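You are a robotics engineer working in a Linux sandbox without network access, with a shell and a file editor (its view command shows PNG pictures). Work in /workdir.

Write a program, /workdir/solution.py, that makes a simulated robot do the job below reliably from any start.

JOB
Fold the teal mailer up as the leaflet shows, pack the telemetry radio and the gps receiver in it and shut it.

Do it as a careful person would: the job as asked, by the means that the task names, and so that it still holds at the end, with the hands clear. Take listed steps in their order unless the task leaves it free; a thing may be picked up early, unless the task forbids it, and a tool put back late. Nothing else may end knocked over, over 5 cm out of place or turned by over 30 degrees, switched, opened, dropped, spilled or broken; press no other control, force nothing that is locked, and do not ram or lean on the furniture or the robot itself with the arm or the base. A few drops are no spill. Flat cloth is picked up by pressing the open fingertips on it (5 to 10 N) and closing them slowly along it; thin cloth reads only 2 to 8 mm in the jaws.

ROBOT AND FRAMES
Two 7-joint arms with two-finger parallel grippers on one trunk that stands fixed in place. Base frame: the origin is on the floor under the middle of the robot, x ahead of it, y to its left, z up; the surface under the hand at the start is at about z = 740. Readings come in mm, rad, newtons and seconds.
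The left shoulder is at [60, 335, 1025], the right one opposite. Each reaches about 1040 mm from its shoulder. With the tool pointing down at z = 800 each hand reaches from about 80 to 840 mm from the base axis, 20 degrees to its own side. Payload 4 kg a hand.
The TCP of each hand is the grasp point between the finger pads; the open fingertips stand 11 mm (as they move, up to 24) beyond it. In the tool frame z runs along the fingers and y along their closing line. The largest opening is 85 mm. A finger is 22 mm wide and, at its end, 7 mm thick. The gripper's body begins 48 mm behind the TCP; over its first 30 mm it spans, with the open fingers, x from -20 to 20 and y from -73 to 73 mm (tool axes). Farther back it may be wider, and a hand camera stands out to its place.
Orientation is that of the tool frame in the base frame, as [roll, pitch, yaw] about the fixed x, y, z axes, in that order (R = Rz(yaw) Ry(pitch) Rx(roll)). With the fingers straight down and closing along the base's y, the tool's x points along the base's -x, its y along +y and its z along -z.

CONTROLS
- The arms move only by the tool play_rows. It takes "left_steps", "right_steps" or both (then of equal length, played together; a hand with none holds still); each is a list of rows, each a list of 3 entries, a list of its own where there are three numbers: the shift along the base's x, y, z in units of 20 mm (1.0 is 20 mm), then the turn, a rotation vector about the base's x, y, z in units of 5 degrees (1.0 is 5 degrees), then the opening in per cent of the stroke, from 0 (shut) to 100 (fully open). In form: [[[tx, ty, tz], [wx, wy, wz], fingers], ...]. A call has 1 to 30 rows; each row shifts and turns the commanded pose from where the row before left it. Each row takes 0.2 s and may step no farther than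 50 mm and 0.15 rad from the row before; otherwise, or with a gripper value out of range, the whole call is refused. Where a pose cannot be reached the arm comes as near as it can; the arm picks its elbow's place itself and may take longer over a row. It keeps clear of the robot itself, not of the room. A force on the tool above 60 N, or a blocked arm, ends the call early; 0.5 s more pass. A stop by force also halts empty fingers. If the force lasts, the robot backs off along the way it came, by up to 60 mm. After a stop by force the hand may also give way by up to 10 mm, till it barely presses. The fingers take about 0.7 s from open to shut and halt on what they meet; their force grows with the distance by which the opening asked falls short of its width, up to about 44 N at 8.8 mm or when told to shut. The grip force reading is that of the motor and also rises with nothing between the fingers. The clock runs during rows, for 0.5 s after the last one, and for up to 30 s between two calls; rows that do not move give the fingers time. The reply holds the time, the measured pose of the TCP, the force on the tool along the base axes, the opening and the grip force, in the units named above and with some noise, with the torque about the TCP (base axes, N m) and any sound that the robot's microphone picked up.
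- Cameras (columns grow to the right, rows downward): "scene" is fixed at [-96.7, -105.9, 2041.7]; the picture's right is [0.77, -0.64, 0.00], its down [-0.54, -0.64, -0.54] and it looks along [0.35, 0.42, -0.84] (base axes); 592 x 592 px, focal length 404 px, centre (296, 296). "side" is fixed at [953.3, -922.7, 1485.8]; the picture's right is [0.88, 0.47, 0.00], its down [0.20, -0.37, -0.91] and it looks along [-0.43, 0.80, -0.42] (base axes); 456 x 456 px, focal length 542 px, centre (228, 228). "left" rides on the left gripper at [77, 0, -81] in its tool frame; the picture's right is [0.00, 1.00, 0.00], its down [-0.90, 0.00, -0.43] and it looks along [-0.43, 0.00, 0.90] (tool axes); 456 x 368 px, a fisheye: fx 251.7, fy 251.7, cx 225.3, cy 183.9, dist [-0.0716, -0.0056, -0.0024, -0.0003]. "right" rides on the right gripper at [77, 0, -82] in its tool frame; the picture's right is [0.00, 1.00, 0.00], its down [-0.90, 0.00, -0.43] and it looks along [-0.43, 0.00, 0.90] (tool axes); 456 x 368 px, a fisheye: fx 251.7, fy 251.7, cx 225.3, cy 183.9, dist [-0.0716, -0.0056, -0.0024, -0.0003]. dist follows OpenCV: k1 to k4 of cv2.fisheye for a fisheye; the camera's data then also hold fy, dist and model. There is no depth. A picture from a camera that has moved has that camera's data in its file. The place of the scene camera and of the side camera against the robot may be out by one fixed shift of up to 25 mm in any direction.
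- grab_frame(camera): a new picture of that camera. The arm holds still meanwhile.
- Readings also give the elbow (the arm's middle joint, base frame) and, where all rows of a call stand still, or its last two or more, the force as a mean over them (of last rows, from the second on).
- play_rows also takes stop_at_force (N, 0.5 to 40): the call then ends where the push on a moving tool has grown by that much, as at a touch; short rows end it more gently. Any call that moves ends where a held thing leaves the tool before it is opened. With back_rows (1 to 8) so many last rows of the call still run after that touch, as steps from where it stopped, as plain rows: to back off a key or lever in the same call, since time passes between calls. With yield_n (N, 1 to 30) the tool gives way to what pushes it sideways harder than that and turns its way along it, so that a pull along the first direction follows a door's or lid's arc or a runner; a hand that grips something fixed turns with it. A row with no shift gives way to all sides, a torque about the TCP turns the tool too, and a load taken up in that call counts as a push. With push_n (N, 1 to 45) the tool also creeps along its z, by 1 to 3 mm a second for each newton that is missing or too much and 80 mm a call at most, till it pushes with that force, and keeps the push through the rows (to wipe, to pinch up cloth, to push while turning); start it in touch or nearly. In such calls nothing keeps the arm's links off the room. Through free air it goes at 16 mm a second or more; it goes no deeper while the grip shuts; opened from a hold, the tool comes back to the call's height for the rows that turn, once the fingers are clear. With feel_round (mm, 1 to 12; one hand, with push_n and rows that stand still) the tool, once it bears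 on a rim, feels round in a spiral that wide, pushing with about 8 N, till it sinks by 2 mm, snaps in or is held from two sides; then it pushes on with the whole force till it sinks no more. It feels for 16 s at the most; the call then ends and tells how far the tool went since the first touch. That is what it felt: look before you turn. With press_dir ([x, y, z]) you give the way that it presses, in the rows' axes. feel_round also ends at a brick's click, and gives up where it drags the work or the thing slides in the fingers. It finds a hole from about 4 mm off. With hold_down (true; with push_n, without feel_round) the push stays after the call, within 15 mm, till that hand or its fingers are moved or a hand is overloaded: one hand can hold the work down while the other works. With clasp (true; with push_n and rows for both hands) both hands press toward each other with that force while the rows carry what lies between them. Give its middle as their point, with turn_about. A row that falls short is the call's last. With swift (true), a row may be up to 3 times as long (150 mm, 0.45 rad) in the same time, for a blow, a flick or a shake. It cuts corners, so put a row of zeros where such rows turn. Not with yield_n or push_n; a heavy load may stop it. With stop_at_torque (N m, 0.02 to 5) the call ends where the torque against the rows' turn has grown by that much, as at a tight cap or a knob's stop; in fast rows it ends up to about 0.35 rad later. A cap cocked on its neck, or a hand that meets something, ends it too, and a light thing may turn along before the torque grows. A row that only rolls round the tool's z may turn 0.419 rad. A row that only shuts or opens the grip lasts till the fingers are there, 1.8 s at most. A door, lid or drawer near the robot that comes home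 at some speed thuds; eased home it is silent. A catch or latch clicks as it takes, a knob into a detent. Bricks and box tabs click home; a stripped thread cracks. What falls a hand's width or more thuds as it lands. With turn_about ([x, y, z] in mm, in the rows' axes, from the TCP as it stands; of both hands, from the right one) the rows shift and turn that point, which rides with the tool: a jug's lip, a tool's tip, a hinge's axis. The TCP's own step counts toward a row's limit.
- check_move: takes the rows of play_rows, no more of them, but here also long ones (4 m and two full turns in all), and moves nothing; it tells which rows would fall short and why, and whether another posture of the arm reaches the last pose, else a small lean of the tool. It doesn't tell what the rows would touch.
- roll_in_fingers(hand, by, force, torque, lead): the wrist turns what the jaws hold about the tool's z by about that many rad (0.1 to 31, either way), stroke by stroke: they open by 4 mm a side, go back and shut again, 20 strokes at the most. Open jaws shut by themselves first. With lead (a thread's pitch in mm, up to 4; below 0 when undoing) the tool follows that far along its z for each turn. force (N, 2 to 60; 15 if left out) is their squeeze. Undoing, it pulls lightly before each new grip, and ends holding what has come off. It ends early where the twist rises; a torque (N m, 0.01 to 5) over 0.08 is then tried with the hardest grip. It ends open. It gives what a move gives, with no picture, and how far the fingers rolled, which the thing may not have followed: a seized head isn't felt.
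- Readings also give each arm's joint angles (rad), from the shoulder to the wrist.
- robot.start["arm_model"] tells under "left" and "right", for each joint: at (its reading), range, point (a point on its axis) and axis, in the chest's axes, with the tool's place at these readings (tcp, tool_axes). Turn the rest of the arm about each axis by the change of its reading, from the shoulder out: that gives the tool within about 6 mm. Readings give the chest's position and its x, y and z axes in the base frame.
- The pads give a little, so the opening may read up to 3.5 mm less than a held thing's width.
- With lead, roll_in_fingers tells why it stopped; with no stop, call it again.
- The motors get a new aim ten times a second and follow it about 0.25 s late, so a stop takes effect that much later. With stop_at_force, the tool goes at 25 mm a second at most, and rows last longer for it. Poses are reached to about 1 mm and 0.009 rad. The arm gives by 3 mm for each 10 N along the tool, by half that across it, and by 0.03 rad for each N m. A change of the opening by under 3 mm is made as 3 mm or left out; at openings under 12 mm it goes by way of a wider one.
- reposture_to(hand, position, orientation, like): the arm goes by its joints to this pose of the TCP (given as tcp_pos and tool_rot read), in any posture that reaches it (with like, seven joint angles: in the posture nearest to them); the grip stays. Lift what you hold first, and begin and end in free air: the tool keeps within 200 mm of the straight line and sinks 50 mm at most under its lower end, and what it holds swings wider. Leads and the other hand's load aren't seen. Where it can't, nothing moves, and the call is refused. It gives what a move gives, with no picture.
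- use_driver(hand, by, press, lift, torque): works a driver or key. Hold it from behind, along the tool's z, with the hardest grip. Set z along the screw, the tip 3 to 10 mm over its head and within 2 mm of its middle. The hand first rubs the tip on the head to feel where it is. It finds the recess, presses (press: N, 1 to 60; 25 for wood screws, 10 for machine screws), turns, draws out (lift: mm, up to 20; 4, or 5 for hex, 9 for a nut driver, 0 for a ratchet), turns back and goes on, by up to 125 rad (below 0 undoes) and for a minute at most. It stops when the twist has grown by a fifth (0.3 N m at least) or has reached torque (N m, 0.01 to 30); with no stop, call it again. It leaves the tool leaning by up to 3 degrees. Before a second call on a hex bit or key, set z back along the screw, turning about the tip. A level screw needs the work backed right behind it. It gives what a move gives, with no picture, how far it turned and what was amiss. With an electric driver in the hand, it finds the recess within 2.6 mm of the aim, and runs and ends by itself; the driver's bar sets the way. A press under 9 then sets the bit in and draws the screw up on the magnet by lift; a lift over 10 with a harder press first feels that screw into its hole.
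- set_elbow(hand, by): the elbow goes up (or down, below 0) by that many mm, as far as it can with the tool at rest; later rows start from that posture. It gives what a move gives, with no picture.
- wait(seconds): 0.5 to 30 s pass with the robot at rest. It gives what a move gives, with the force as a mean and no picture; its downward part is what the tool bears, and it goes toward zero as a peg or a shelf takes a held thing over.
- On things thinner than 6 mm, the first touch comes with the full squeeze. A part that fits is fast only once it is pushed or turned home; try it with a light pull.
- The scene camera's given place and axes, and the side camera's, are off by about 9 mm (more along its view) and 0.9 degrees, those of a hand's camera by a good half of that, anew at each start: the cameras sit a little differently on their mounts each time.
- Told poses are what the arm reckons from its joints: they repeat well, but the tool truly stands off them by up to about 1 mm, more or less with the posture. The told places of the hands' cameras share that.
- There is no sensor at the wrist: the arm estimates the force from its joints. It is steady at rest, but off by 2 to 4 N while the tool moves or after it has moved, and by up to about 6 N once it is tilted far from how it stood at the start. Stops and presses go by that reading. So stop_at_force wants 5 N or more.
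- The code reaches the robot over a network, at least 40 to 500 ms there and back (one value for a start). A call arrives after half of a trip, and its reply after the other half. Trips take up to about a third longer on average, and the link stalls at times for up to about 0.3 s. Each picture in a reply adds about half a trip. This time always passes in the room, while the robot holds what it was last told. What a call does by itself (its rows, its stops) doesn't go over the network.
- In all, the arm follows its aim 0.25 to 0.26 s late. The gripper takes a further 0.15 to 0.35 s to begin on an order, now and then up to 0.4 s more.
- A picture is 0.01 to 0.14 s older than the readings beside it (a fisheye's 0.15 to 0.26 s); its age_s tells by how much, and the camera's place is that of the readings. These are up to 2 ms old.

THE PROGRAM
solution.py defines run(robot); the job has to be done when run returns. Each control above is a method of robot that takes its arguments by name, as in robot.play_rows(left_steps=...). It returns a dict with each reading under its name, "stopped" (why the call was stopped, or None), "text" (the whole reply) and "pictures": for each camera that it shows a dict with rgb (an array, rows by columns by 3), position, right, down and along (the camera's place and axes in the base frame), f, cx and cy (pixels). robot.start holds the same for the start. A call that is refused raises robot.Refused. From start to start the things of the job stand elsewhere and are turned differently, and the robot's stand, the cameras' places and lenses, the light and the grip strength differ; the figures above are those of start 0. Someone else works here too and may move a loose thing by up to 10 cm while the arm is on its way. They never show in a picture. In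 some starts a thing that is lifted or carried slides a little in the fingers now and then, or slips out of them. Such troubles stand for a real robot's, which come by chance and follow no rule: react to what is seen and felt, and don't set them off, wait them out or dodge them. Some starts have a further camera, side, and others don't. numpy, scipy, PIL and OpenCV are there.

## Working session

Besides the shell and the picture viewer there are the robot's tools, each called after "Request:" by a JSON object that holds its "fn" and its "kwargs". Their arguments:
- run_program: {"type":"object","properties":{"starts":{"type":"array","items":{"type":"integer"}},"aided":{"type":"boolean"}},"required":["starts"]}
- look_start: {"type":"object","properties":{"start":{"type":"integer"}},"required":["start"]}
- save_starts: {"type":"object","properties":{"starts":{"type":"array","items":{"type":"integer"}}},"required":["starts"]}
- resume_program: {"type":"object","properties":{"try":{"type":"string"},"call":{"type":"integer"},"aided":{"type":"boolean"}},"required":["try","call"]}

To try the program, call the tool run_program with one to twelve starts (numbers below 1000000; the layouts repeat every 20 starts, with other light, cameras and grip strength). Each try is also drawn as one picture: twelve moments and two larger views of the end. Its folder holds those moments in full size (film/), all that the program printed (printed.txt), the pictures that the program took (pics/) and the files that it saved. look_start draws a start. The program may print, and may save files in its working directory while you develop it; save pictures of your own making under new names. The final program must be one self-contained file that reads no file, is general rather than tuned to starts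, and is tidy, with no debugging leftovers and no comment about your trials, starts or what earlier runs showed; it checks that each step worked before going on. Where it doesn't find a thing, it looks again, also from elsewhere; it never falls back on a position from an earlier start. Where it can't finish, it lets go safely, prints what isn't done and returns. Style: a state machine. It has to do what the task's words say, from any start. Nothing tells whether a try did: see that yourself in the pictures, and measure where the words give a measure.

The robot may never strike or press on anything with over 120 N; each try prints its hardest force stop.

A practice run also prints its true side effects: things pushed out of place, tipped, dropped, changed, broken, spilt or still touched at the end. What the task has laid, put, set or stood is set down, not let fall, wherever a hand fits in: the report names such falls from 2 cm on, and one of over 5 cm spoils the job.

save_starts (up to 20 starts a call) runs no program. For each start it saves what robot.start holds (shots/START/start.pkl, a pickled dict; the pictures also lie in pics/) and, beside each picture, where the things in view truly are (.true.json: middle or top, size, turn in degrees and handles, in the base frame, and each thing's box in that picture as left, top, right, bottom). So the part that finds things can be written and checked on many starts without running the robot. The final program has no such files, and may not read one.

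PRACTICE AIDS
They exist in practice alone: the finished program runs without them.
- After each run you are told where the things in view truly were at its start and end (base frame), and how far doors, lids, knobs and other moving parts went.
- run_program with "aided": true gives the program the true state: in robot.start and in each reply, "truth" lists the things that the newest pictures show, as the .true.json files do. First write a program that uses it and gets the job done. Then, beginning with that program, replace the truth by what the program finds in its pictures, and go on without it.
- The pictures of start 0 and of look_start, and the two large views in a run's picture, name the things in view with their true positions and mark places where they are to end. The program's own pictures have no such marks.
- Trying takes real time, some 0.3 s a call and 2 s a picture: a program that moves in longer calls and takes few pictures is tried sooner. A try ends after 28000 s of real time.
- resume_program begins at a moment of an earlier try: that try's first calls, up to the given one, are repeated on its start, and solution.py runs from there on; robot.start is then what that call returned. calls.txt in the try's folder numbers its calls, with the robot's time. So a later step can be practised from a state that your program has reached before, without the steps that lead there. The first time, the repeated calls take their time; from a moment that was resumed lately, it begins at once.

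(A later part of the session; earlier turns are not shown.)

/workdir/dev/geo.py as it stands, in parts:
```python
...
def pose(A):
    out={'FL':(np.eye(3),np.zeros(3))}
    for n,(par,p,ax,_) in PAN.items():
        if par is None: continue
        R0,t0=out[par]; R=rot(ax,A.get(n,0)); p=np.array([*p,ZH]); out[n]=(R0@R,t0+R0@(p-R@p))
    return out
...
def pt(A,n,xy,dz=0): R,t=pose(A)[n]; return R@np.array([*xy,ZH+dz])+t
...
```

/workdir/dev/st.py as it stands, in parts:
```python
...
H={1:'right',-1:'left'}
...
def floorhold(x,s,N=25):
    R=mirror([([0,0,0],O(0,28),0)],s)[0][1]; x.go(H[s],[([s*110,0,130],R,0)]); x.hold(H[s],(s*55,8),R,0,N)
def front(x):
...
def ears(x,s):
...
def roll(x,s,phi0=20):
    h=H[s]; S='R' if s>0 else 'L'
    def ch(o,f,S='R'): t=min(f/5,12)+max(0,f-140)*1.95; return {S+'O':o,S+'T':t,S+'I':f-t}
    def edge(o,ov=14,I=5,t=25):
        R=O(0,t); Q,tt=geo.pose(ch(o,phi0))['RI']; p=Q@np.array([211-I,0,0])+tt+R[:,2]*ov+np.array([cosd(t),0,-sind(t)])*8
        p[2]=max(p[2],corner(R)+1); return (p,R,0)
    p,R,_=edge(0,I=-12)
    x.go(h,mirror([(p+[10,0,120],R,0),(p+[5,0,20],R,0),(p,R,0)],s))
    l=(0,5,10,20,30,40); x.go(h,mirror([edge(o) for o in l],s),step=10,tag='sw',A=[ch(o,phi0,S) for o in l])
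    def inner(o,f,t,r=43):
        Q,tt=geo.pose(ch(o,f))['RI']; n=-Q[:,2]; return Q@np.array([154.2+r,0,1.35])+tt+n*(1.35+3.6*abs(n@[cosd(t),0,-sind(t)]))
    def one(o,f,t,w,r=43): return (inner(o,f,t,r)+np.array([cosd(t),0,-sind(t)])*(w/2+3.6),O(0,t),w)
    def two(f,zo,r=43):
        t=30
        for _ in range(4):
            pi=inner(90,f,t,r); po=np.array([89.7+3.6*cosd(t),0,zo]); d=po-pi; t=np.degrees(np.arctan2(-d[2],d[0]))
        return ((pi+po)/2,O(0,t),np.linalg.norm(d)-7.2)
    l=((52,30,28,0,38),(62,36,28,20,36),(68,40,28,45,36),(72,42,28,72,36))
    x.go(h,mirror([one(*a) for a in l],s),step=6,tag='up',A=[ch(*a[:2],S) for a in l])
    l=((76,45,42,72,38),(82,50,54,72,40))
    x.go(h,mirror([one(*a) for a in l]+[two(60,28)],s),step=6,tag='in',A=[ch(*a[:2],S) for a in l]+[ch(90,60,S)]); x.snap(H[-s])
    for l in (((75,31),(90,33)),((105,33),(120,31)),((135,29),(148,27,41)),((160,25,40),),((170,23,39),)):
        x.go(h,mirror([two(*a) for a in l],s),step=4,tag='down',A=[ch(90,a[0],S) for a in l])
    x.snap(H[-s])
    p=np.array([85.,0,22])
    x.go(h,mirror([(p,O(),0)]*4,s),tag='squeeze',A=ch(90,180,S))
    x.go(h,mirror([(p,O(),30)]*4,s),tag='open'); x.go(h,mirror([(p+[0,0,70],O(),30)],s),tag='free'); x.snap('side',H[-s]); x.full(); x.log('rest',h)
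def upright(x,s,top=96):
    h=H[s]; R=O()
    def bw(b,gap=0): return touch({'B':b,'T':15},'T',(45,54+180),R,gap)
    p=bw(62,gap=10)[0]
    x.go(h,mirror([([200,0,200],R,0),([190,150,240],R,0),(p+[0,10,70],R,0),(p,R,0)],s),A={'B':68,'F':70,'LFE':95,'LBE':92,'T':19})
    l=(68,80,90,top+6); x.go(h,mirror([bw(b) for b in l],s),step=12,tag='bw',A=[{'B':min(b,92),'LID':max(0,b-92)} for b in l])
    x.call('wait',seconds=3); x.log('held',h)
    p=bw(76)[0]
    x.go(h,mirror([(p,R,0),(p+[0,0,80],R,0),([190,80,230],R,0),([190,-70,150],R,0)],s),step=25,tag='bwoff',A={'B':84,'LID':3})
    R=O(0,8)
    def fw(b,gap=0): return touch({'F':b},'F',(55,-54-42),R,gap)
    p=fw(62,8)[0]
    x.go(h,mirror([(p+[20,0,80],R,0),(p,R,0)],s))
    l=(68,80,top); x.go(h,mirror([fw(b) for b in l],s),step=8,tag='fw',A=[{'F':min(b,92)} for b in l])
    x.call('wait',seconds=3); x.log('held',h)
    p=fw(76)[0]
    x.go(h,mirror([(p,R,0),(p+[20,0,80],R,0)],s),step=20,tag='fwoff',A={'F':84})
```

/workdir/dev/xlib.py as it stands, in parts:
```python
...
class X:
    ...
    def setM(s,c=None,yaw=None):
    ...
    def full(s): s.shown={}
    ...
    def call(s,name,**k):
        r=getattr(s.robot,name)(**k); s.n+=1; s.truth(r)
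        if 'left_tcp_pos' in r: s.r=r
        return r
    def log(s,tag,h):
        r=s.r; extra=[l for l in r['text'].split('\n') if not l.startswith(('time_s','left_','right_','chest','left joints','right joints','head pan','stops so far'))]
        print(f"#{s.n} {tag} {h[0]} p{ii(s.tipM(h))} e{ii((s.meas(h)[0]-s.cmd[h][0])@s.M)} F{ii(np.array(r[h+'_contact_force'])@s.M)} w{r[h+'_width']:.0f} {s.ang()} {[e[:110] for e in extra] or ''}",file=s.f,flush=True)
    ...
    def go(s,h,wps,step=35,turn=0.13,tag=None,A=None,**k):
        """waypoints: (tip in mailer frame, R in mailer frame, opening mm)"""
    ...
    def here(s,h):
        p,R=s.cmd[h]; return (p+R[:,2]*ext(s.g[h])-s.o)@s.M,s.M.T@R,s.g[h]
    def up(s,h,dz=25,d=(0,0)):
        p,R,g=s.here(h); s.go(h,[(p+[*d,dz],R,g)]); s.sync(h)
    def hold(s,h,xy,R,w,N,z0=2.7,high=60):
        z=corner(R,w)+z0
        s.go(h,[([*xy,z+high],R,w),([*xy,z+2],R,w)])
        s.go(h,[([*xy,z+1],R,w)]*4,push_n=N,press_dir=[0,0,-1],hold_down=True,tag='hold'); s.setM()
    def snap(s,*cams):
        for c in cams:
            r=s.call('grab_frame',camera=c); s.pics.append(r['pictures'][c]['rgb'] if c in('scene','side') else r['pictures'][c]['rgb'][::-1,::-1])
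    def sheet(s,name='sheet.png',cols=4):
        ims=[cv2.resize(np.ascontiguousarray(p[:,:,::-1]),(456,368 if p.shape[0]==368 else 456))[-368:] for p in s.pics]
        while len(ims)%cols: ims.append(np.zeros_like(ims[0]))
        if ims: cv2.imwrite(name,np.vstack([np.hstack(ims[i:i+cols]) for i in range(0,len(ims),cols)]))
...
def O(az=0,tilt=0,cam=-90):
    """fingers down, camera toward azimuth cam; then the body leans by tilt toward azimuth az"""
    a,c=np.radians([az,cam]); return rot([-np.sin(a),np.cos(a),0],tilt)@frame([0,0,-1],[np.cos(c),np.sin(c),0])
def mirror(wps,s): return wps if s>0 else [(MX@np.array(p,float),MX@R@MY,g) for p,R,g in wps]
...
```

Request:
{"fn": "resume_program", "kwargs": {"try": "runs/017_start5", "call": 117, "aided": true}}

```text
start 5: the program ran to its end; ended at 266 s after 15 calls; force stops 0; side effects: spares mailer is still touched; picture: runs/019_start5/film.png
truly, at the start (base frame, mm): teal mailer middle [502.0, 51.0, 741.0], turned -88.0 degrees; telemetry radio middle [673.0, 293.0, 748.0], turned 66.0 degrees; teal mailer inside top [506.0, 51.0, 743.0], turned -88.0 degrees; gps receiver middle [495.0, -283.0, 748.0], turned -111.0 degrees; teal mailer left inner wall middle [495.0, 234.0, 741.0], turned to 0.0 degrees (shut 90.0, open 0.0); teal mailer left wall top middle [496.0, 202.0, 741.0], turned to 0.0 degrees (shut 90.0, open 0.0); teal mailer left outer wall middle [498.0, 169.0, 741.0], turned to -0.0 degrees (shut 90.0, open 0.0); teal mailer left back ear middle [580.0, 163.0, 741.0], turned to 0.0 degrees (shut 90.0, open 0.0); teal mailer left front ear middle [416.0, 156.0, 741.0], turned to -0.0 degrees (shut 90.0, open 0.0); teal mailer left lid wing middle [664.0,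 156.0, 741.0], turned to 0.0 degrees (shut 90.0, open 0.0); teal mailer right inner wall middle [509.0, -132.0, 741.0], turned to 0.0 degrees (shut 90.0, open 0.0); teal mailer back wall middle [586.0, 54.0, 741.0], turned to -0.0 degrees (shut 90.0, open 0.0); teal mailer front wall middle [419.0, 48.0, 741.0], turned to 0.0 degrees (shut 90.0, open 0.0); teal mailer right wall top middle [508.0, -100.0, 741.0], turned to 0.0 degrees (shut 90.0, open 0.0); teal mailer right outer wall middle [507.0, -67.0, 741.0], turned to -0.0 degrees (shut 90.0, open 0.0); teal mailer lid middle [668.0, 57.0, 741.0], turned to -0.0 degrees (shut 90.0, open 0.0)
truly, at the end (base frame, mm): teal mailer middle [504.0, 19.0, 741.0], turned -92.0 degrees; telemetry radio middle [673.0, 293.0, 748.0], turned 66.0 degrees; teal mailer inside top [508.0, 19.0, 743.0], turned -92.0 degrees; gps receiver middle [495.0, -283.0, 748.0], turned -111.0 degrees; teal mailer right outer wall middle [500.0, -99.0, 742.0], turned to 0.0 degrees (shut 90.0, open 0.0); teal mailer left inner wall middle [507.0, 115.0, 802.0], turned to 74.4 degrees (shut 90.0, open 0.0); teal mailer right back ear middle [560.0, -92.0, 769.0], turned to -6.4 degrees (shut 90.0, open 0.0); teal mailer left lid wing middle [571.0, 115.0, 853.0], turned to 0.1 degrees (shut 90.0, open 0.0); teal mailer right front ear middle [443.0, -88.0, 769.0], turned to -0.8 degrees (shut 90.0, open 0.0); teal mailer left wall top middle [508.0, 143.0, 791.0], turned to 38.3 degrees (shut 90.0, open 0.0); teal mailer back wall middle [561.0, 17.0, 771.0], turned to 84.1 degrees (shut 90.0, open 0.0); teal mailer right wall top middle [499.0, -132.0, 742.0], turned to 0.1 degrees (shut 90.0, open 0.0); teal mailer left front ear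 middle [472.0, 106.0, 772.0], turned to 87.3 degrees (shut 90.0, open 0.0); teal mailer front wall middle [446.0, 20.0, 770.0], turned to 82.5 degrees (shut 90.0, open 0.0); teal mailer left back ear middle [540.0, 103.0, 772.0], turned to 89.4 degrees (shut 90.0, open 0.0); teal mailer left outer wall middle [507.0, 125.0, 765.0], turned to 51.8 degrees (shut 90.0, open 0.0)
truly, parts that move: teal mailer left inner wall turns from 90 (shut) to 0 (open) degrees: 0 at the start, 0 to 122.9 on the way, 74.4 at the end; teal mailer left wall top turns from 90 (shut) to 0 (open) degrees: 0 at the start, 0 to 69.7 on the way, 38.3 at the end; teal mailer left outer wall turns from 90 (shut) to 0 (open) degrees: -0 at the start, -0 to 90.5 on the way, 51.8 at the end; teal mailer left back ear turns from 90 (shut) to 0 (open) degrees: 0 at the start, 0 to 90.1 on the way, 89.4 at the end; teal mailer left front ear turns from 90 (shut) to 0 (open) degrees: -0 at the start, -0 to 90.1 on the way, 87.3 at the end; teal mailer left lid wing turns from 90 (shut) to 0 (open) degrees: 0 at the start, 0 to 0.1 on the way, 0.1 at the end; teal mailer right inner wall turns from 90 (shut) to 0 (open) degrees: 0 at the start, 0 to 0 on the way, 0 at the end; teal mailer back wall turns from 90 (shut) to 0 (open) degrees: -0 at the start, -0 to 84.1 on the way, 84.1 at the end
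```

```bash
cd /workdir; ./ll 1 300
```

```text
#1 start l p(-85,-1,23) e(0,0,0) F(3,2,4) w10 B=84 F=83 LBE=90 LFE=90 LI=123 LO=90 LT=56 RBE=-6 |d-0,-0,0 y0 t0 
#2 loose l p(-85,-3,22) e(0,-2,-2) F(3,-2,-1) w14 LT=52 |d-0,-0,0 y0 t0 
#3 lean l p(-84,23,31) e(1,-2,-1) F(4,-1,0) w14 LT=50 |d-1,1,0 y-1 t0 
#4 down26 l p(-84,24,26) e(1,-1,0) F(3,1,2) w14  |d-1,1,0 y-1 t0 
#5 down22 l p(-85,24,21) e(0,0,-1) F(4,-1,2) w14 LT=52 |d-1,1,0 y-1 t0 
#6 down18 l p(-85,24,17) e(0,0,-1) F(2,-1,2) w14  |d-1,1,0 y-1 t0 
#7 down14 l p(-84,24,17) e(1,0,3) F(2,-3,9) w14 LI=121 LT=54 |d-1,1,0 y-1 t0 
#8 down10 l p(-84,24,15) e(1,-1,5) F(2,-3,14) w14 LI=106 LT=70 |d-1,1,0 y-1 t0 
#10 squeeze l p(-85,24,15) e(0,-1,5) F(1,-3,15) w10 LI=110 |d-1,1,0 y-1 t0 
#11 open l p(-85,23,15) e(0,-1,5) F(0,-3,13) w30  |d-2,1,0 y-1 t0 
#12 free l p(-86,-1,99) e(0,-1,-1) F(1,0,-1) w30 LFE=87 LI=74 LO=52 LT=38 |d-2,1,0 y-1 t0 
#15 rest l p(-86,-1,99) e(0,-1,-1) F(1,0,-1) w30 B=84 F=82 LBE=89 LFE=87 LI=74 LO=52 LT=38 RBE=-6 |d-2,1,0 y-1 t0 
```

```bash
cd /workdir; tail -8 runs/019_start5/calls.txt; python -c "
import cv2
a=cv2.imread('runs/019_start5/sheet.png'); print(a.shape)
b=a[:368,456:912]; c=a[368:,:456]
import numpy as np
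cv2.imwrite('v/a.png',cv2.resize(np.hstack([b[:300,:250],a[:368,1368:][:300,:250]]),None,fx=3,fy=3,interpolation=cv2.INTER_CUBIC))"
```

```text
125 259.5 s play_rows
126 259.6 s grab_frame
127 261.2 s play_rows
128 263.8 s play_rows
129 265.8 s play_rows
130 265.9 s grab_frame
131 266.0 s grab_frame
132 266.1 s grab_frame
(736, 1824, 3)
```

View /workdir/v/a.png

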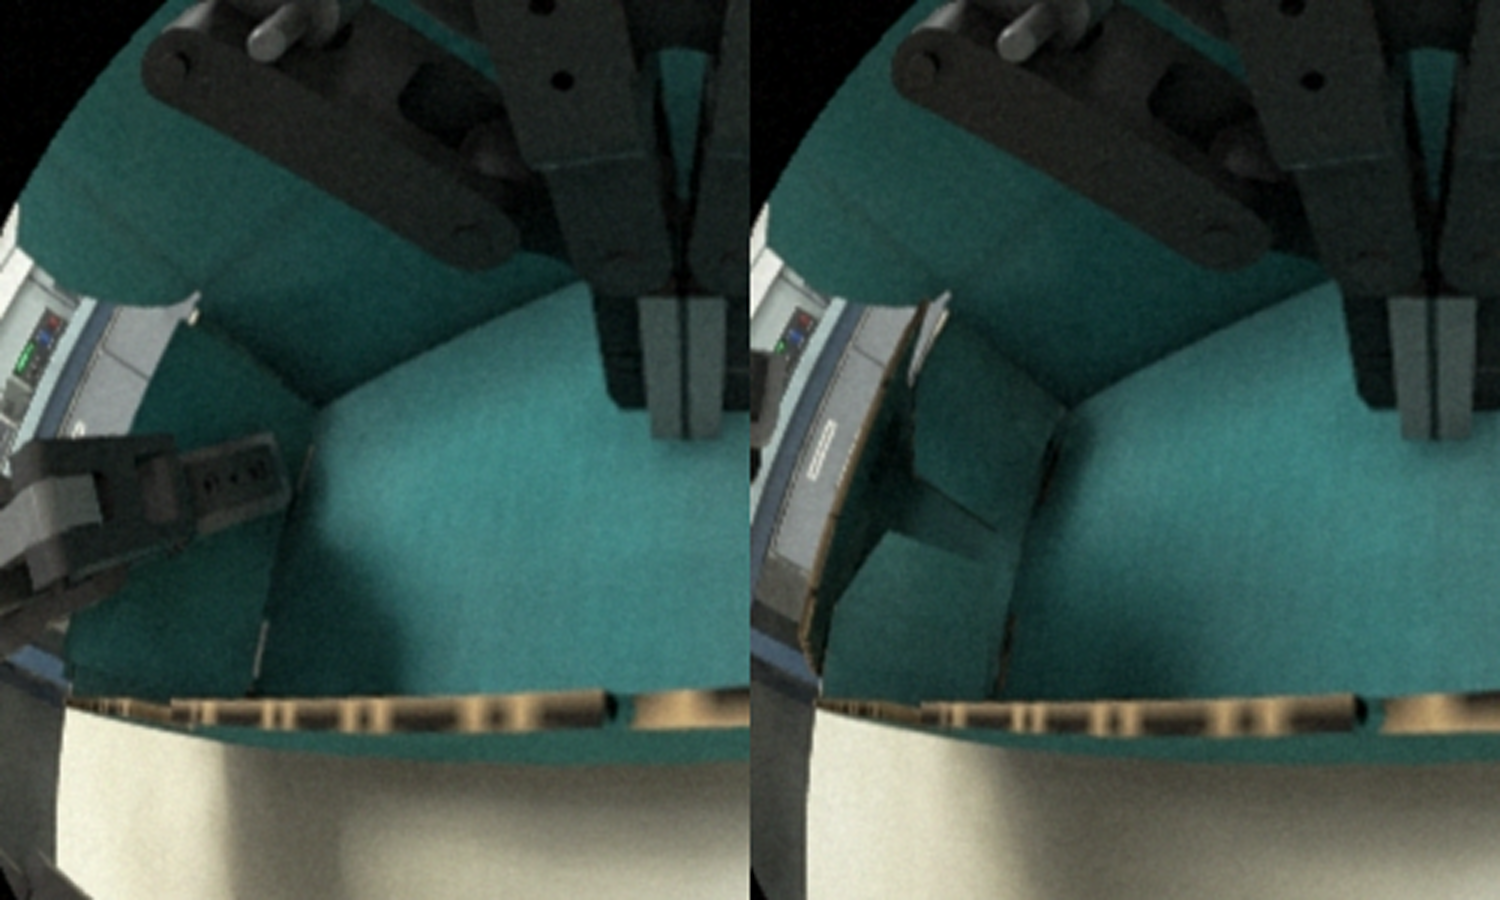

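```bash
cd /workdir; cat > solution.py <<'EOF'
import sys; sys.path.insert(0,'/workdir/dev')
from st import *
def run(robot):
    x=X(robot); x.snap('right'); x.setM(); h='left'; x.g[h]=0; x.g['right']=0
    x.full(); x.log('start',h); p,R,_=x.here(h); p=p+[0,0,-5]
    x.go(h,[(p,R,14)]*3,tag='loose')
    for d in (4,8,12):
        x.go(h,[(p-[0,0,d],R,14)]*2,step=2,tag='down%d'%d)
    p=p-[0,0,12]
    x.call('wait',seconds=3); x.log('wait',h)
    x.go(h,[(p,R,0)]*4,tag='squeeze')
    x.go(h,[(p,R,14)]*4,tag='loose')
    for d in (3,-3,0): x.go(h,[(p+[d,0,0],R,14)]*2,tag='wig%d'%d)
    x.go(h,[(p,R,30)]*4,tag='open'); x.go(h,[([-85,0,100],O(-90,20),30)],tag='free'); x.snap('right'); x.full(); x.log('rest',h)
EOF
```

```text
(no output)
```

Request:
{"fn": "resume_program", "kwargs": {"try": "runs/019_start5", "call": 127, "aided": true}}

```text
start 5: the program ran to its end; ended at 281 s after 14 calls; force stops 0; side effects: spares mailer is still touched; spares mailer right dust is still touched; picture: runs/020_start5/film.png
truly, at the start (base frame, mm): teal mailer middle [502.0, 51.0, 741.0], turned -88.0 degrees; telemetry radio middle [673.0, 293.0, 748.0], turned 66.0 degrees; teal mailer inside top [506.0, 51.0, 743.0], turned -88.0 degrees; gps receiver middle [495.0, -283.0, 748.0], turned -111.0 degrees; teal mailer left inner wall middle [495.0, 234.0, 741.0], turned to 0.0 degrees (shut 90.0, open 0.0); teal mailer left wall top middle [496.0, 202.0, 741.0], turned to 0.0 degrees (shut 90.0, open 0.0); teal mailer left outer wall middle [498.0, 169.0, 741.0], turned to -0.0 degrees (shut 90.0, open 0.0); teal mailer left back ear middle [580.0, 163.0, 741.0], turned to 0.0 degrees (shut 90.0, open 0.0); teal mailer left front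 ear middle [416.0, 156.0, 741.0], turned to -0.0 degrees (shut 90.0, open 0.0); teal mailer left lid wing middle [664.0, 156.0, 741.0], turned to 0.0 degrees (shut 90.0, open 0.0); teal mailer right inner wall middle [509.0, -132.0, 741.0], turned to 0.0 degrees (shut 90.0, open 0.0); teal mailer back wall middle [586.0, 54.0, 741.0], turned to -0.0 degrees (shut 90.0, open 0.0); teal mailer front wall middle [419.0, 48.0, 741.0], turned to 0.0 degrees (shut 90.0, open 0.0); teal mailer right wall top middle [508.0, -100.0, 741.0], turned to 0.0 degrees (shut 90.0, open 0.0); teal mailer right outer wall middle [507.0, -67.0, 741.0], turned to -0.0 degrees (shut 90.0, open 0.0); teal mailer lid middle [668.0, 57.0, 741.0], turned to -0.0 degrees (shut 90.0, open 0.0)
truly, at the end (base frame, mm): teal mailer middle [504.0, 18.0, 741.0], turned -92.0 degrees; telemetry radio middle [673.0, 293.0, 748.0], turned 66.0 degrees; teal mailer inside top [508.0, 18.0, 743.0], turned -92.0 degrees; gps receiver middle [495.0, -283.0, 748.0], turned -111.0 degrees; teal mailer left wall top middle [507.0, 104.0, 800.0], turned to 92.7 degrees (shut 90.0, open 0.0); teal mailer right outer wall middle [500.0, -99.0, 742.0], turned to 0.0 degrees (shut 90.0, open 0.0); teal mailer right back ear middle [558.0, -92.0, 770.0], turned to -6.4 degrees (shut 90.0, open 0.0); teal mailer left lid wing middle [564.0, 115.0, 853.0], turned to 0.1 degrees (shut 90.0, open 0.0); teal mailer right front ear middle [445.0, -88.0, 770.0], turned to -0.8 degrees (shut 90.0, open 0.0); teal mailer back wall middle [559.0, 17.0, 771.0], turned to 88.0 degrees (shut 90.0, open 0.0); teal mailer left inner wall middle [507.0, 100.0, 771.0], turned to 86.6 degrees (shut 90.0, open 0.0); teal mailer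 left outer wall middle [507.0, 107.0, 771.0], turned to 89.5 degrees (shut 90.0, open 0.0); teal mailer right wall top middle [499.0, -132.0, 742.0], turned to 0.1 degrees (shut 90.0, open 0.0); teal mailer left front ear middle [476.0, 105.0, 770.0], turned to 89.5 degrees (shut 90.0, open 0.0); teal mailer front wall middle [449.0, 20.0, 771.0], turned to 87.9 degrees (shut 90.0, open 0.0); teal mailer left back ear middle [538.0, 102.0, 770.0], turned to 89.5 degrees (shut 90.0, open 0.0)
truly, parts that move: teal mailer left inner wall turns from 90 (shut) to 0 (open) degrees: 0 at the start, 0 to 122.9 on the way, 86.6 at the end; teal mailer left wall top turns from 90 (shut) to 0 (open) degrees: 0 at the start, 0 to 94.9 on the way, 92.7 at the end; teal mailer left outer wall turns from 90 (shut) to 0 (open) degrees: -0 at the start, -0 to 90.5 on the way, 89.5 at the end; teal mailer left back ear turns from 90 (shut) to 0 (open) degrees: 0 at the start, 0 to 90.1 on the way, 89.5 at the end; teal mailer left front ear turns from 90 (shut) to 0 (open) degrees: -0 at the start, -0 to 90.1 on the way, 89.5 at the end; teal mailer left lid wing turns from 90 (shut) to 0 (open) degrees: 0 at the start, 0 to 0.1 on the way, 0.1 at the end; teal mailer right inner wall turns from 90 (shut) to 0 (open) degrees: 0 at the start, 0 to 0 on the way, 0 at the end; teal mailer back wall turns from 90 (shut) to 0 (open) degrees: -0 at the start, -0 to 88 on the way, 88 at the end
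```

```bash
cd /workdir; ./ll 1 300
```

```text
#1 start l p(-85,23,15) e(0,0,0) F(2,-3,15) w10 B=84 F=83 LBE=90 LFE=90 LI=110 LO=90 LT=70 RBE=-6 |d0,-0,0 y-0 t0 
#2 loose l p(-84,22,13) e(1,0,3) F(3,-4,19) w14 B=88 LI=98 LT=81 |d0,-0,0 y-0 t0 ['heard: click, click']
#3 down4 l p(-83,22,13) e(2,0,7) F(0,-4,28) w14 F=88 LI=92 LT=88 |d0,-0,0 y-0 t0 
#4 down8 l p(-83,22,12) e(2,0,10) F(-1,-5,33) w14 LI=89 LT=91 |d0,-0,0 y-0 t0 
#5 down12 l p(-83,22,12) e(2,0,14) F(-2,-7,42) w14 LI=86 LT=94 |d0,-0,0 y-0 t0 
#6 wait l p(-82,22,12) e(2,0,14) F(-1,-7,42) w14  |d0,-0,0 y-0 t0 
#7 squeeze l p(-85,23,12) e(0,0,14) F(-3,-10,43) w10  |d0,-0,0 y-0 t0 
#8 loose l p(-83,22,12) e(1,0,14) F(-2,-7,40) w14  |d0,-0,0 y-0 t0 
#9 wig3 l p(-83,23,12) e(-1,0,14) F(-6,-9,42) w14  |d0,-0,0 y-0 t0 
#10 wig-3 l p(-83,22,12) e(5,0,14) F(1,-6,40) w14  |d0,-0,0 y-0 t0 
#11 wig0 l p(-83,23,12) e(2,0,14) F(-2,-7,41) w14  |d0,-0,0 y-0 t0 
#12 open l p(-84,23,12) e(0,1,14) F(-5,-6,43) w30  |d0,-0,0 y-0 t0 
#13 free l p(-84,0,94) e(1,0,-6) F(1,0,0) w30 LT=93 |d0,-0,0 y-0 t0 
#14 rest l p(-84,0,94) e(1,0,-6) F(1,0,0) w30 B=88 F=88 LBE=90 LFE=90 LI=87 LO=90 LT=93 RBE=-6 |d0,-0,0 y-0 t0 
```

```bash
cd /workdir; python - <<'EOF'
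s=open('dev/st.py').read()
i=s.index("    for l in (((75,31),(90,33))"); j=s.index('def upright')
s=s[:i]+'''    for l in (((75,31),(90,33),(105,33),(120,31)),((135,29),(148,27,41),(160,25,40),(170,23,39))):
        x.go(h,mirror([two(*a) for a in l],s),step=5,tag='down',A=[ch(90,a[0],S) for a in l])
    x.go(h,mirror([([84,0,24],O(),14)]*2,s),tag='loose',A={S+'O':90,S+'T':55,S+'I':122})
    R=O(-90,43)
    x.go(h,mirror([([84.5,25,31],R,14)],s),tag='lean')
    x.go(h,mirror([([84.5,25,6],R,14)]*4,s),step=3,tag='press',A={S+'O':90,S+'T':90,S+'I':90})
    x.go(h,mirror([([84.5,25,26],R,14),([84.5,25,26],R,30),([84.5,5,95],O(-90,20),30)],s),step=20,tag='free')
def wallhold(x,s):
    h=H[s]; R=O(-90,12)
    x.go(h,mirror([([85,-15,100],R,30),([85,-5,32],R,30),([85,-5,32],R,0),([85,-5,29],R,0)],s),step=25,tag='wallhold')
'''+s[j:]
s=s.replace("x.go(H[s],[([s*110,0,130],R,0)]); x.hold(H[s],(s*55,8),R,0,N)","x.go(H[s],[([s*110,-10,130],R,0)]); x.hold(H[s],(s*55,8 if N>30 else -8),R,0,N)")
s=s.replace("A=[ch(*a[:2],S) for a in l]+[ch(90,60,S)]); x.snap(H[-s])","A=[ch(*a[:2],S) for a in l]+[ch(90,60,S)])")
open('dev/st.py','w').write(s)
EOF
cat > solution.py <<'EOF'
import sys; sys.path.insert(0,'/workdir/dev')
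from st import *
def run(robot):
    x=X(robot); x.snap('right'); x.setM(); x.g['right']=0
    x.A={'B':88,'F':88,'LFE':90,'LBE':90,'LO':90,'LT':90,'LI':90,'RI':20,'T':19}
    if 'Dry' in str(type(x)): floorhold(x,1)
    wallhold(x,-1); x.up('right',70); x.go('right',[([200,-30,150],O(),0)]); x.snap('right'); x.setM(); x.full()
    ears(x,1); roll(x,1)
    x.snap('side','right','left'); x.full(); x.log('rest','right')
    x.sheet()
EOF
./dryf; tail -3 runs/020_start5/calls.txt
```

```text
 be r2 [118. 44. 20.] RW:out+3.9
 r1 [117. -77. 23.] RFE:in+4.3
 fe r2 [ 57. -35. 24.] F:in-1.0
 loose r0 [84 0 24] T:wrist1.1
 loose r1 [84 0 24] T:wrist1.1
 press r0 [84. 25. 6.] F:palm1.2 RFE:palm-10.9 RO:palm-11.4 RT:palm-11.8 RI:palm-11.8
 press r1 [84. 25. 6.] F:palm1.2 RFE:palm-10.9 RO:palm-11.4 RT:palm-11.8 RI:palm-11.8
 press r2 [84. 25. 6.] F:palm1.2 RFE:palm-10.9 RO:palm-11.4 RT:palm-11.8 RI:palm-11.8
 press r3 [84. 25. 6.] F:palm1.2 RFE:palm-10.9 RO:palm-11.4 RT:palm-11.8 RI:palm-11.8
 free r0 [84. 25. 26.] RFE:palm5.1
 free r1 [84. 25. 26.] RFE:palm4.6 RO:palm3.2 RT:palm3.1 RI:palm3.1
139 279.0 s play_rows
140 281.1 s play_rows
141 281.1 s grab_frame
```

```bash
cd /workdir; sed -i 's/\[(\[84,0,24\],O(),14)\]\*2/[([84,0,24],O(-90,12),14)]*2/' dev/st.py
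```

```text
(no output)
```

Request:
{"fn": "resume_program", "kwargs": {"try": "runs/020_start5", "call": 141, "aided": true}}

```text
start 5: the program ran to its end; ended at 347 s after 30 calls; force stops 0; side effects: spares mailer left side is still touched; spares mailer left inner is still touched; picture: runs/021_start5/film.png
truly, at the start (base frame, mm): teal mailer middle [502.0, 51.0, 741.0], turned -88.0 degrees; telemetry radio middle [673.0, 293.0, 748.0], turned 66.0 degrees; teal mailer inside top [506.0, 51.0, 743.0], turned -88.0 degrees; gps receiver middle [495.0, -283.0, 748.0], turned -111.0 degrees; teal mailer left inner wall middle [495.0, 234.0, 741.0], turned to 0.0 degrees (shut 90.0, open 0.0); teal mailer left wall top middle [496.0, 202.0, 741.0], turned to 0.0 degrees (shut 90.0, open 0.0); teal mailer left outer wall middle [498.0, 169.0, 741.0], turned to -0.0 degrees (shut 90.0, open 0.0); teal mailer left back ear middle [580.0, 163.0, 741.0], turned to 0.0 degrees (shut 90.0, open 0.0); teal mailer left front ear middle [416.0, 156.0, 741.0], turned to -0.0 degrees (shut 90.0, open 0.0); teal mailer left lid wing middle [664.0, 156.0, 741.0], turned to 0.0 degrees (shut 90.0, open 0.0); teal mailer right inner wall middle [509.0, -132.0, 741.0], turned to 0.0 degrees (shut 90.0, open 0.0); teal mailer back wall middle [586.0, 54.0, 741.0], turned to -0.0 degrees (shut 90.0, open 0.0); teal mailer front wall middle [419.0, 48.0, 741.0], turned to 0.0 degrees (shut 90.0, open 0.0); teal mailer right wall top middle [508.0, -100.0, 741.0], turned to 0.0 degrees (shut 90.0, open 0.0); teal mailer right outer wall middle [507.0, -67.0, 741.0], turned to -0.0 degrees (shut 90.0, open 0.0); teal mailer lid middle [668.0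, 57.0, 741.0], turned to -0.0 degrees (shut 90.0, open 0.0)
truly, at the end (base frame, mm): teal mailer middle [505.0, 19.0, 742.0], turned -92.0 degrees; telemetry radio middle [673.0, 293.0, 748.0], turned 66.0 degrees; teal mailer inside top [509.0, 18.0, 743.0], turned -92.0 degrees; gps receiver middle [495.0, -283.0, 748.0], turned -111.0 degrees; teal mailer left wall top middle [507.0, 104.0, 800.0], turned to 92.5 degrees (shut 90.0, open 0.0); teal mailer left outer wall middle [507.0, 107.0, 771.0], turned to 89.6 degrees (shut 90.0, open 0.0); teal mailer left inner wall middle [507.0, 100.0, 771.0], turned to 88.0 degrees (shut 90.0, open 0.0); teal mailer left front ear middle [477.0, 105.0, 770.0], turned to 89.5 degrees (shut 90.0, open 0.0); teal mailer right inner wall middle [502.0, -83.0, 810.0], turned to 72.7 degrees (shut 90.0, open 0.0); teal mailer right lid wing middle [567.0, -79.0, 853.0], turned to -27.4 degrees (shut 90.0, open 0.0); teal mailer right wall top middle [501.0, -107.0, 791.0], turned to 24.1 degrees (shut 90.0, open 0.0); teal mailer left lid wing middle [563.0, 115.0, 853.0], turned to 0.1 degrees (shut 90.0, open 0.0); teal mailer right front ear middle [472.0, -66.0, 770.0], turned to 88.8 degrees (shut 90.0, open 0.0); teal mailer right back ear middle [533.0, -68.0, 770.0], turned to 88.8 degrees (shut 90.0, open 0.0); teal mailer right outer wall middle [502.0, -88.0, 765.0], turned to 51.5 degrees (shut 90.0, open 0.0); teal mailer front wall middle [450.0, 20.0, 771.0], turned to 89.3 degrees (shut 90.0, open 0.0)
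truly, parts that move: teal mailer left inner wall turns from 90 (shut) to 0 (open) degrees: 0 at the start, 0 to 110.4 on the way, 88 at the end; teal mailer left wall top turns from 90 (shut) to 0 (open) degrees: 0 at the start, 0 to 94.9 on the way, 92.5 at the end; teal mailer left outer wall turns from 90 (shut) to 0 (open) degrees: -0 at the start, -0 to 90.5 on the way, 89.6 at the end; teal mailer left back ear turns from 90 (shut) to 0 (open) degrees: 0 at the start, 0 to 90.1 on the way, 89.5 at the end; teal mailer left front ear turns from 90 (shut) to 0 (open) degrees: -0 at the start, -0 to 90.1 on the way, 89.5 at the end; teal mailer left lid wing turns from 90 (shut) to 0 (open) degrees: 0 at the start, 0 to 0.1 on the way, 0.1 at the end; teal mailer right inner wall turns from 90 (shut) to 0 (open) degrees: 0 at the start, 0 to 135.6 on the way, 72.7 at the end; teal mailer back wall turns from 90 (shut) to 0 (open) degrees: -0 at the start, -0 to 88.7 on the way, 88.7 at the end
```

```bash
cd /workdir; ./ll 1 220
```

```text
#2 wallhold l p(-85,-4,31) e(0,1,2) F(-1,0,4) w10 B=88 F=88 LBE=90 LFE=90 LI=88 LO=90 LT=93 RBE=-6 |d-1,-0,0 y-0 t0 
#7 be r p(112,33,21) e(1,0,1) F(4,2,2) w0 LBE=90 LFE=90 LI=88 LO=90 LT=93 RBE=54 RI=20 RW=-27 |d-1,-2,1 y-0 t0 
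#8 be r p(79,21,20) e(1,0,0) F(3,0,1) w0 RBE=111 |d-1,0,1 y-0 t0 
#9 be r p(56,37,20) e(0,0,0) F(3,-1,0) w0 B=89 RBE=163 |d-1,1,1 y1 t0 
#11 beoff r p(172,12,89) e(0,-1,-1) F(2,1,1) w0 F=88 LID=2 |d0,0,1 y-0 t0 
#13 fe r p(112,-34,24) e(0,0,0) F(2,-1,1) w0 RBE=94 RFE=55 |d-1,3,1 y1 t0 
#14 fe r p(80,-21,25) e(0,0,0) F(3,0,2) w0 RFE=122 |d-2,1,1 y1 t0 
#15 fe r p(56,-35,25) e(0,0,1) F(2,1,1) w0 RFE=168 |d-1,0,1 y-0 t0 
#17 feoff r p(142,-44,105) e(0,0,1) F(1,0,-2) w0 RFE=96 |d0,0,1 y-0 t0 
#19 sw r p(167,0,73) e(0,0,1) F(4,0,0) w0 RI=44 RO=21 RT=12 |d-2,0,1 y1 t0 
#20 up r p(132,0,81) e(0,0,1) F(3,1,3) w72 RI=51 RO=59 |d-2,0,1 y1 t0 
#21 in r p(71,0,60) e(0,-1,0) F(5,1,5) w69 RI=49 RO=89 |d-1,0,1 y1 t0 
#22 down r p(70,0,41) e(0,0,0) F(2,0,4) w42 RI=107 RO=90 |d-1,0,1 y1 t0 
#23 down r p(80,0,29) e(-2,0,5) F(-3,-1,8) w19 RBE=90 RFE=90 RI=136 RT=23 |d0,0,0 y1 t0 
#24 loose r p(82,1,28) e(-2,1,4) F(-2,0,5) w15 RI=128 RT=41 |d0,1,0 y1 t0 
#25 lean r p(82,23,32) e(-2,-2,1) F(1,-2,-1) w15 RT=42 |d1,7,1 y3 t1 
#26 press r p(83,25,19) e(-2,0,13) F(-1,-3,21) w15 RI=125 RT=47 |d0,5,0 y2 t0 
#27 free r p(85,5,95) e(0,0,-1) F(1,0,-1) w30 RBE=89 RFE=89 RI=73 RO=52 RT=24 |d-1,0,1 y-0 t0 
#30 rest r p(85,5,95) e(0,0,-1) F(1,0,-1) w30 F=89 LFE=90 LI=88 LO=90 LT=92 RBE=89 RFE=89 RI=73 RW=-27 RO=52 RT=24 |d-1,0,1 y-0 t0 
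```

```bash
cd /workdir; python - <<'EOF'
s=open('dev/st.py').read()
i=s.index("    x.go(h,mirror([([84,0,24],O(-90,12),14)]*2"); j=s.index('def wallhold')
s=s[:i]+'''    seat(x,s)
def seat(x,s):
    h=H[s]; S='R' if s>0 else 'L'
    x.go(h,mirror([([84.5,0,22],O(-90,10),0)]*5,s),tag='squeeze',A={S+'O':90,S+'T':55,S+'I':122})
    x.go(h,mirror([([84.5,0,22],O(-90,10),16)]*2,s),tag='loose')
    R=O(-90,43)
    x.go(h,mirror([([84.5,25,31],R,16)],s),tag='lean')
    for z in (14,9,4): x.go(h,mirror([([84.5,25,z],R,16)]*2,s),step=3,tag='press',A={S+'O':90,S+'T':90,S+'I':90})
    x.go(h,mirror([([84.5,25,4],R,0)]*3,s),tag='squeeze')
    x.go(h,mirror([([84.5,25,4],R,16)]*3,s),tag='loose')
    x.go(h,mirror([([84.5,25,26],R,16),([84.5,25,26],R,30),([84.5,5,95],O(-90,20),30)],s),step=20,tag='free')
'''+s[j:]
open('dev/st.py','w').write(s)
EOF
cat > solution.py <<'EOF'
import sys; sys.path.insert(0,'/workdir/dev')
from st import *
def run(robot):
    x=X(robot); x.snap('left'); x.setM(); x.g['left']=0
    seat(x,1)
    x.snap('side','right','left'); x.full(); x.log('rest','right')
    x.sheet()
EOF
sed -n 162,168p runs/021_start5/calls.txt
```

```text
162 332.3 s play_rows
163 334.3 s play_rows
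164 335.7 s play_rows
165 337.3 s play_rows
166 339.7 s play_rows
167 342.6 s play_rows
168 346.6 s play_rows
```

Request:
{"fn": "resume_program", "kwargs": {"try": "runs/021_start5", "call": 164, "aided": true}}

```text
start 5: the program ran to its end; ended at 354 s after 13 calls; force stops 0; side effects: spares mailer left side is still touched; spares mailer left inner is still touched; picture: runs/022_start5/film.png
truly, at the start (base frame, mm): teal mailer middle [502.0, 51.0, 741.0], turned -88.0 degrees; telemetry radio middle [673.0, 293.0, 748.0], turned 66.0 degrees; teal mailer inside top [506.0, 51.0, 743.0], turned -88.0 degrees; gps receiver middle [495.0, -283.0, 748.0], turned -111.0 degrees; teal mailer left inner wall middle [495.0, 234.0, 741.0], turned to 0.0 degrees (shut 90.0, open 0.0); teal mailer left wall top middle [496.0, 202.0, 741.0], turned to 0.0 degrees (shut 90.0, open 0.0); teal mailer left outer wall middle [498.0, 169.0, 741.0], turned to -0.0 degrees (shut 90.0, open 0.0); teal mailer left back ear middle [580.0, 163.0, 741.0], turned to 0.0 degrees (shut 90.0, open 0.0); teal mailer left front ear middle [416.0, 156.0, 741.0], turned to -0.0 degrees (shut 90.0, open 0.0); teal mailer left lid wing middle [664.0, 156.0, 741.0], turned to 0.0 degrees (shut 90.0, open 0.0); teal mailer right inner wall middle [509.0, -132.0, 741.0], turned to 0.0 degrees (shut 90.0, open 0.0); teal mailer back wall middle [586.0, 54.0, 741.0], turned to -0.0 degrees (shut 90.0, open 0.0); teal mailer front wall middle [419.0, 48.0, 741.0], turned to 0.0 degrees (shut 90.0, open 0.0); teal mailer right wall top middle [508.0, -100.0, 741.0], turned to 0.0 degrees (shut 90.0, open 0.0); teal mailer right outer wall middle [507.0,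 -67.0, 741.0], turned to -0.0 degrees (shut 90.0, open 0.0); teal mailer lid middle [668.0, 57.0, 741.0], turned to -0.0 degrees (shut 90.0, open 0.0)
truly, at the end (base frame, mm): teal mailer middle [505.0, 19.0, 742.0], turned -92.0 degrees; telemetry radio middle [673.0, 293.0, 748.0], turned 66.0 degrees; teal mailer inside top [509.0, 19.0, 743.0], turned -92.0 degrees; gps receiver middle [495.0, -283.0, 748.0], turned -111.0 degrees; teal mailer left wall top middle [507.0, 104.0, 800.0], turned to 92.5 degrees (shut 90.0, open 0.0); teal mailer left outer wall middle [507.0, 108.0, 771.0], turned to 89.7 degrees (shut 90.0, open 0.0); teal mailer left inner wall middle [507.0, 101.0, 771.0], turned to 88.0 degrees (shut 90.0, open 0.0); teal mailer left front ear middle [476.0, 105.0, 770.0], turned to 89.5 degrees (shut 90.0, open 0.0); teal mailer right wall top middle [502.0, -66.0, 801.0], turned to 88.2 degrees (shut 90.0, open 0.0); teal mailer right lid wing middle [566.0, -79.0, 854.0], turned to -27.4 degrees (shut 90.0, open 0.0); teal mailer right inner wall middle [503.0, -62.0, 772.0], turned to 91.1 degrees (shut 90.0, open 0.0); teal mailer right outer wall middle [502.0, -69.0, 771.0], turned to 89.5 degrees (shut 90.0, open 0.0); teal mailer right front ear middle [472.0, -65.0, 770.0], turned to 89.5 degrees (shut 90.0, open 0.0); teal mailer left lid wing middle [562.0, 116.0, 853.0], turned to 0.1 degrees (shut 90.0, open 0.0); teal mailer front wall middle [450.0, 21.0, 771.0], turned to 89.4 degrees (shut 90.0, open 0.0); teal mailer lid middle [559.0, 18.0, 853.0], turned to 1.5 degrees (shut 90.0, open 0.0)
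truly, parts that move: teal mailer left inner wall turns from 90 (shut) to 0 (open) degrees: 0 at the start, 0 to 88 on the way, 88 at the end; teal mailer left wall top turns from 90 (shut) to 0 (open) degrees: 0 at the start, 0 to 92.7 on the way, 92.5 at the end; teal mailer left outer wall turns from 90 (shut) to 0 (open) degrees: -0 at the start, -0 to 90.3 on the way, 89.7 at the end; teal mailer left back ear turns from 90 (shut) to 0 (open) degrees: 0 at the start, 0 to 89.8 on the way, 89.5 at the end; teal mailer left front ear turns from 90 (shut) to 0 (open) degrees: -0 at the start, -0 to 89.8 on the way, 89.5 at the end; teal mailer left lid wing turns from 90 (shut) to 0 (open) degrees: 0 at the start, 0 to 0.1 on the way, 0.1 at the end; teal mailer right inner wall turns from 90 (shut) to 0 (open) degrees: 0 at the start, 0 to 135.6 on the way, 91.1 at the end; teal mailer back wall turns from 90 (shut) to 0 (open) degrees: -0 at the start, -0 to 88.8 on the way, 88.8 at the end
```

```bash
cd /workdir; ./ll 1 220
```

```text
#2 squeeze r p(85,1,24) e(0,0,3) F(-1,-2,13) w9 LBE=90 LFE=90 LI=88 LO=90 LT=92 RBE=90 RFE=90 RI=122 RW=-27 RO=90 RT=58 |d0,1,0 y1 t0 
#3 loose r p(86,0,17) e(2,0,-5) F(-1,1,0) w16 F=89 RT=53 |d0,-0,1 y1 t0 
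#4 lean r p(85,24,27) e(1,-1,-4) F(0,-1,-2) w16 RI=124 RT=49 |d1,1,1 y1 t0 
#5 press r p(85,25,17) e(1,0,3) F(0,-4,15) w16 B=89 RI=105 RT=70 |d1,1,0 y1 t0 
#6 press r p(85,24,17) e(1,0,8) F(1,-5,25) w16  |d1,1,0 y1 t0 
#7 press r p(85,24,16) e(1,0,12) F(2,-6,33) w16  |d1,1,0 y1 t0 
#8 squeeze r p(86,25,16) e(1,0,13) F(-3,-8,36) w10 RI=110 |d1,-0,1 y1 t0 
#9 loose r p(85,24,14) e(0,0,11) F(-2,-6,30) w16 RI=90 RT=91 |d0,-0,0 y1 t0 ['heard: click, click']
#10 free r p(87,4,88) e(2,0,-7) F(-1,-1,-1) w30 RT=88 |d-1,-0,1 y-0 t0 
#13 rest r p(87,4,88) e(2,0,-7) F(-1,-1,-1) w30 F=89 LFE=90 LI=88 LO=90 LT=92 LID=2 RFE=90 RI=91 RW=-27 RO=90 RT=88 |d-1,-0,1 y-0 t0 
```

```bash
cd /workdir; cat >> dev/st.py <<'EOF'
def front_finger(A,name,xy,R,w,gap=0):
    """hand pose at which the finger nearer to the robot touches the panel's outer face"""
    Q,t=geo.pose(A)[name]; n=-Q[:,2]; c=R[:,1]*np.sign(R[1,1])
    return (Q@np.array([*xy,1.35])+t+n*(11*abs(n@R[:,0])+3.6*abs(n@c)+1.35+gap)+c*(w/2+3.6),R,w)
WR=O(0,68,180)
def winghold(x,s):
    x.go(H[s],mirror([([200,20,170],O(0,30,-135),50),([170,54,150],WR,50),([95,54,122],WR,50)],s))
    x.go(H[s],mirror([([95,54,122],WR,0)]*3,s),tag='winghold')
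def wing(x,s,hold=4):
    h=H[s]; S='R' if s>0 else 'L'
    def wp(a,w=62,gap=0): return front_finger({'B':89,'RW':a},'RW',(77+34,113+60),WR,w,gap)
    p=wp(-30,gap=6)[0]
    x.go(h,mirror([([200,60,160],WR,62),(p+[60,5,20],WR,62),(p,WR,62)],s))
    for l in ((0,20,40,60),(80,100,120,140)): x.go(h,mirror([wp(a) for a in l],s),step=10,tag='wing',A=[{S+'W':a} for a in l])
    p=np.array([47,52,120.])
    x.go(h,mirror([(p+[2,-3,0],WR,24)]*2+[(p,WR,0)]*3,s),step=10,tag='pinch',A={S+'W':175})
    x.call('wait',seconds=hold); x.log('held',h)
def unwing(x,s):
    h=H[s]; S='R' if s>0 else 'L'
    def wp(a,w=62,gap=0): return front_finger({'B':89,'RW':a},'RW',(77+34,113+60),WR,w,gap)
    l=(140,115,90,70)
    x.go(h,mirror([([49,49,120],WR,30)]+[wp(a) for a in l]+[([200,50,160],WR,62)],s),step=15,tag='unwing',A=[{S+'W':max(a,100)} for a in (160,)+l+(0,)])
def vee(lid,T,t,X=-15,s=35,B=89):
    R=O(-90,t,0); c=R[:,1]*np.sign(R[1,1]); P=geo.pose({'B':B,'LID':lid,'T':T})
    Q,o=P['T']; a=Q@np.array([X,217.5+s,0])+o; Q,o=P['LID']; n=-Q[:,2]; w=((Q@np.array([0,150,0])+o-a)@n)/(c@n)
    return (a+c*w/2,R,w)
def tuck(x):
    h='left'; R=O(0,0,0)
    def tp(a,gap=0,w=60): return front_finger({'B':89,'T':a},'T',(-15,217.5+36),R,w,gap)
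    p=tp(0,8)[0]
    x.go(h,[([-200,70,200],O(180,30,0),60),([-130,100,260],R,60),(p+[0,0,45],R,60),(p,R,60)])
    l=(20,40,60,80,100); x.go(h,[tp(a) for a in l],step=10,tag='tuck',A=[{'T':a} for a in l])
    x.go(h,[vee(0,112,-10)]*3,step=10,tag='vee',A={'T':112})
def shut(x):
    h='left'
    for l in (((10,114,-8),(20,115,-3),(30,116,3)),((40,116,9),(50,116,15)),((56,116,18),(62,116,21)),((67,114,23),)):
        x.go(h,[vee(*a) for a in l],step=8,tag='arc',A=[{'LID':a[0],'T':a[1]} for a in l])
    x.snap('side','right')
    def top(lid,t,w=40,u=80):
        R=O(-90,t,0); c=R[:,1]*np.sign(R[1,1]); return (geo.pt({'B':89,'LID':lid},'LID',(-15,113+u),-1.35)-c*w/2,R,w)
    x.go(h,[top(69,20,44,72)]*2,step=8,tag='let',A={'LID':69,'T':105})
    for l in ((75,81),(87,),(93,)): x.go(h,[top(a,12,44,76) for a in l],step=6,tag='shut',A=[{'LID':min(a,90),'T':90} for a in l])
    x.call('wait',seconds=4); x.log('held',h); x.up(h,80); x.call('wait',seconds=3)
EOF
cat > solution.py <<'EOF'
import sys; sys.path.insert(0,'/workdir/dev')
from st import *
def run(robot):
    x=X(robot); x.snap('left'); x.setM(); x.g['left']=0
    x.A={'B':89,'F':89,'LFE':90,'LBE':90,'LO':90,'LT':90,'LI':90,'RFE':90,'RBE':90,'RO':90,'RT':90,'RI':90,'T':19}
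    x.go('right',[([200,0,170],O(0,30,-135),50)])
    x.go('left',[([-85,-4,31],O(-90,12),30)]*2+[([-85,-15,100],O(-90,12),30)])
    x.snap('scene'); x.setM()
    winghold(x,-1); wing(x,1)
    x.go('left',[([-95,54,122],mirror([([0,0,0],WR,0)],-1)[0][1],50)]*2+[([-180,54,150],mirror([([0,0,0],WR,0)],-1)[0][1],62)])
    wing(x,-1); unwing(x,-1); x.snap('side','left'); x.log('rest','left'); tuck(x); unwing(x,1); x.snap('side','right'); shut(x)
    x.snap('side','right','left'); x.full(); x.log('rest','right')
    x.sheet()
EOF
./dryf
```

```text
 vee l0 [-15. 41. 151.] HAND cam/cam 15
 vee l1 [-15. 41. 151.] HAND cam/cam 15
 vee l2 [-15. 41. 151.] HAND cam/cam 15
 unwing r0 [ 49 49 120] T:in-5.0 HAND cam/cam 17
 unwing r1 [ 55. 64. 121.] HAND cam/cam 19
```

```bash
cd /workdir; python - <<'EOF'
s=open('dev/st.py').read()
s=s.replace("WR=O(0,68,180)","WR=O(0,72,180)").replace("(77+34,113+60)","(77+34,113+55)").replace("[47,52,120.]","[47,52,115.]").replace("[49,49,120]","[49,49,115]")
s=s.replace("X=-15,s=35","X=-28,s=35").replace("(-15,217.5+36)","(-28,217.5+36)").replace("(-15,113+u)","(-28,113+u)")
s=s.replace("l=(20,40,60,80,100); x.go(h,[tp(a)","l=(20,40,60,80,92); x.go(h,[tp(a)").replace("    x.go(h,[vee(0,112,-10)]*3,step=10,tag='vee',A={'T':112})\n","")
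s=s.replace("    h='left'\n    for l in (((10,114","    h='left'; x.go(h,[vee(0,100,-5),vee(0,112,-10)],step=10,tag='vee',A={'T':112})\n    for l in (((10,114")
open('dev/st.py','w').write(s)
EOF
./dryf; tail -1 runs/022_start5/calls.txt
```

```text
177 353.9 s grab_frame
```

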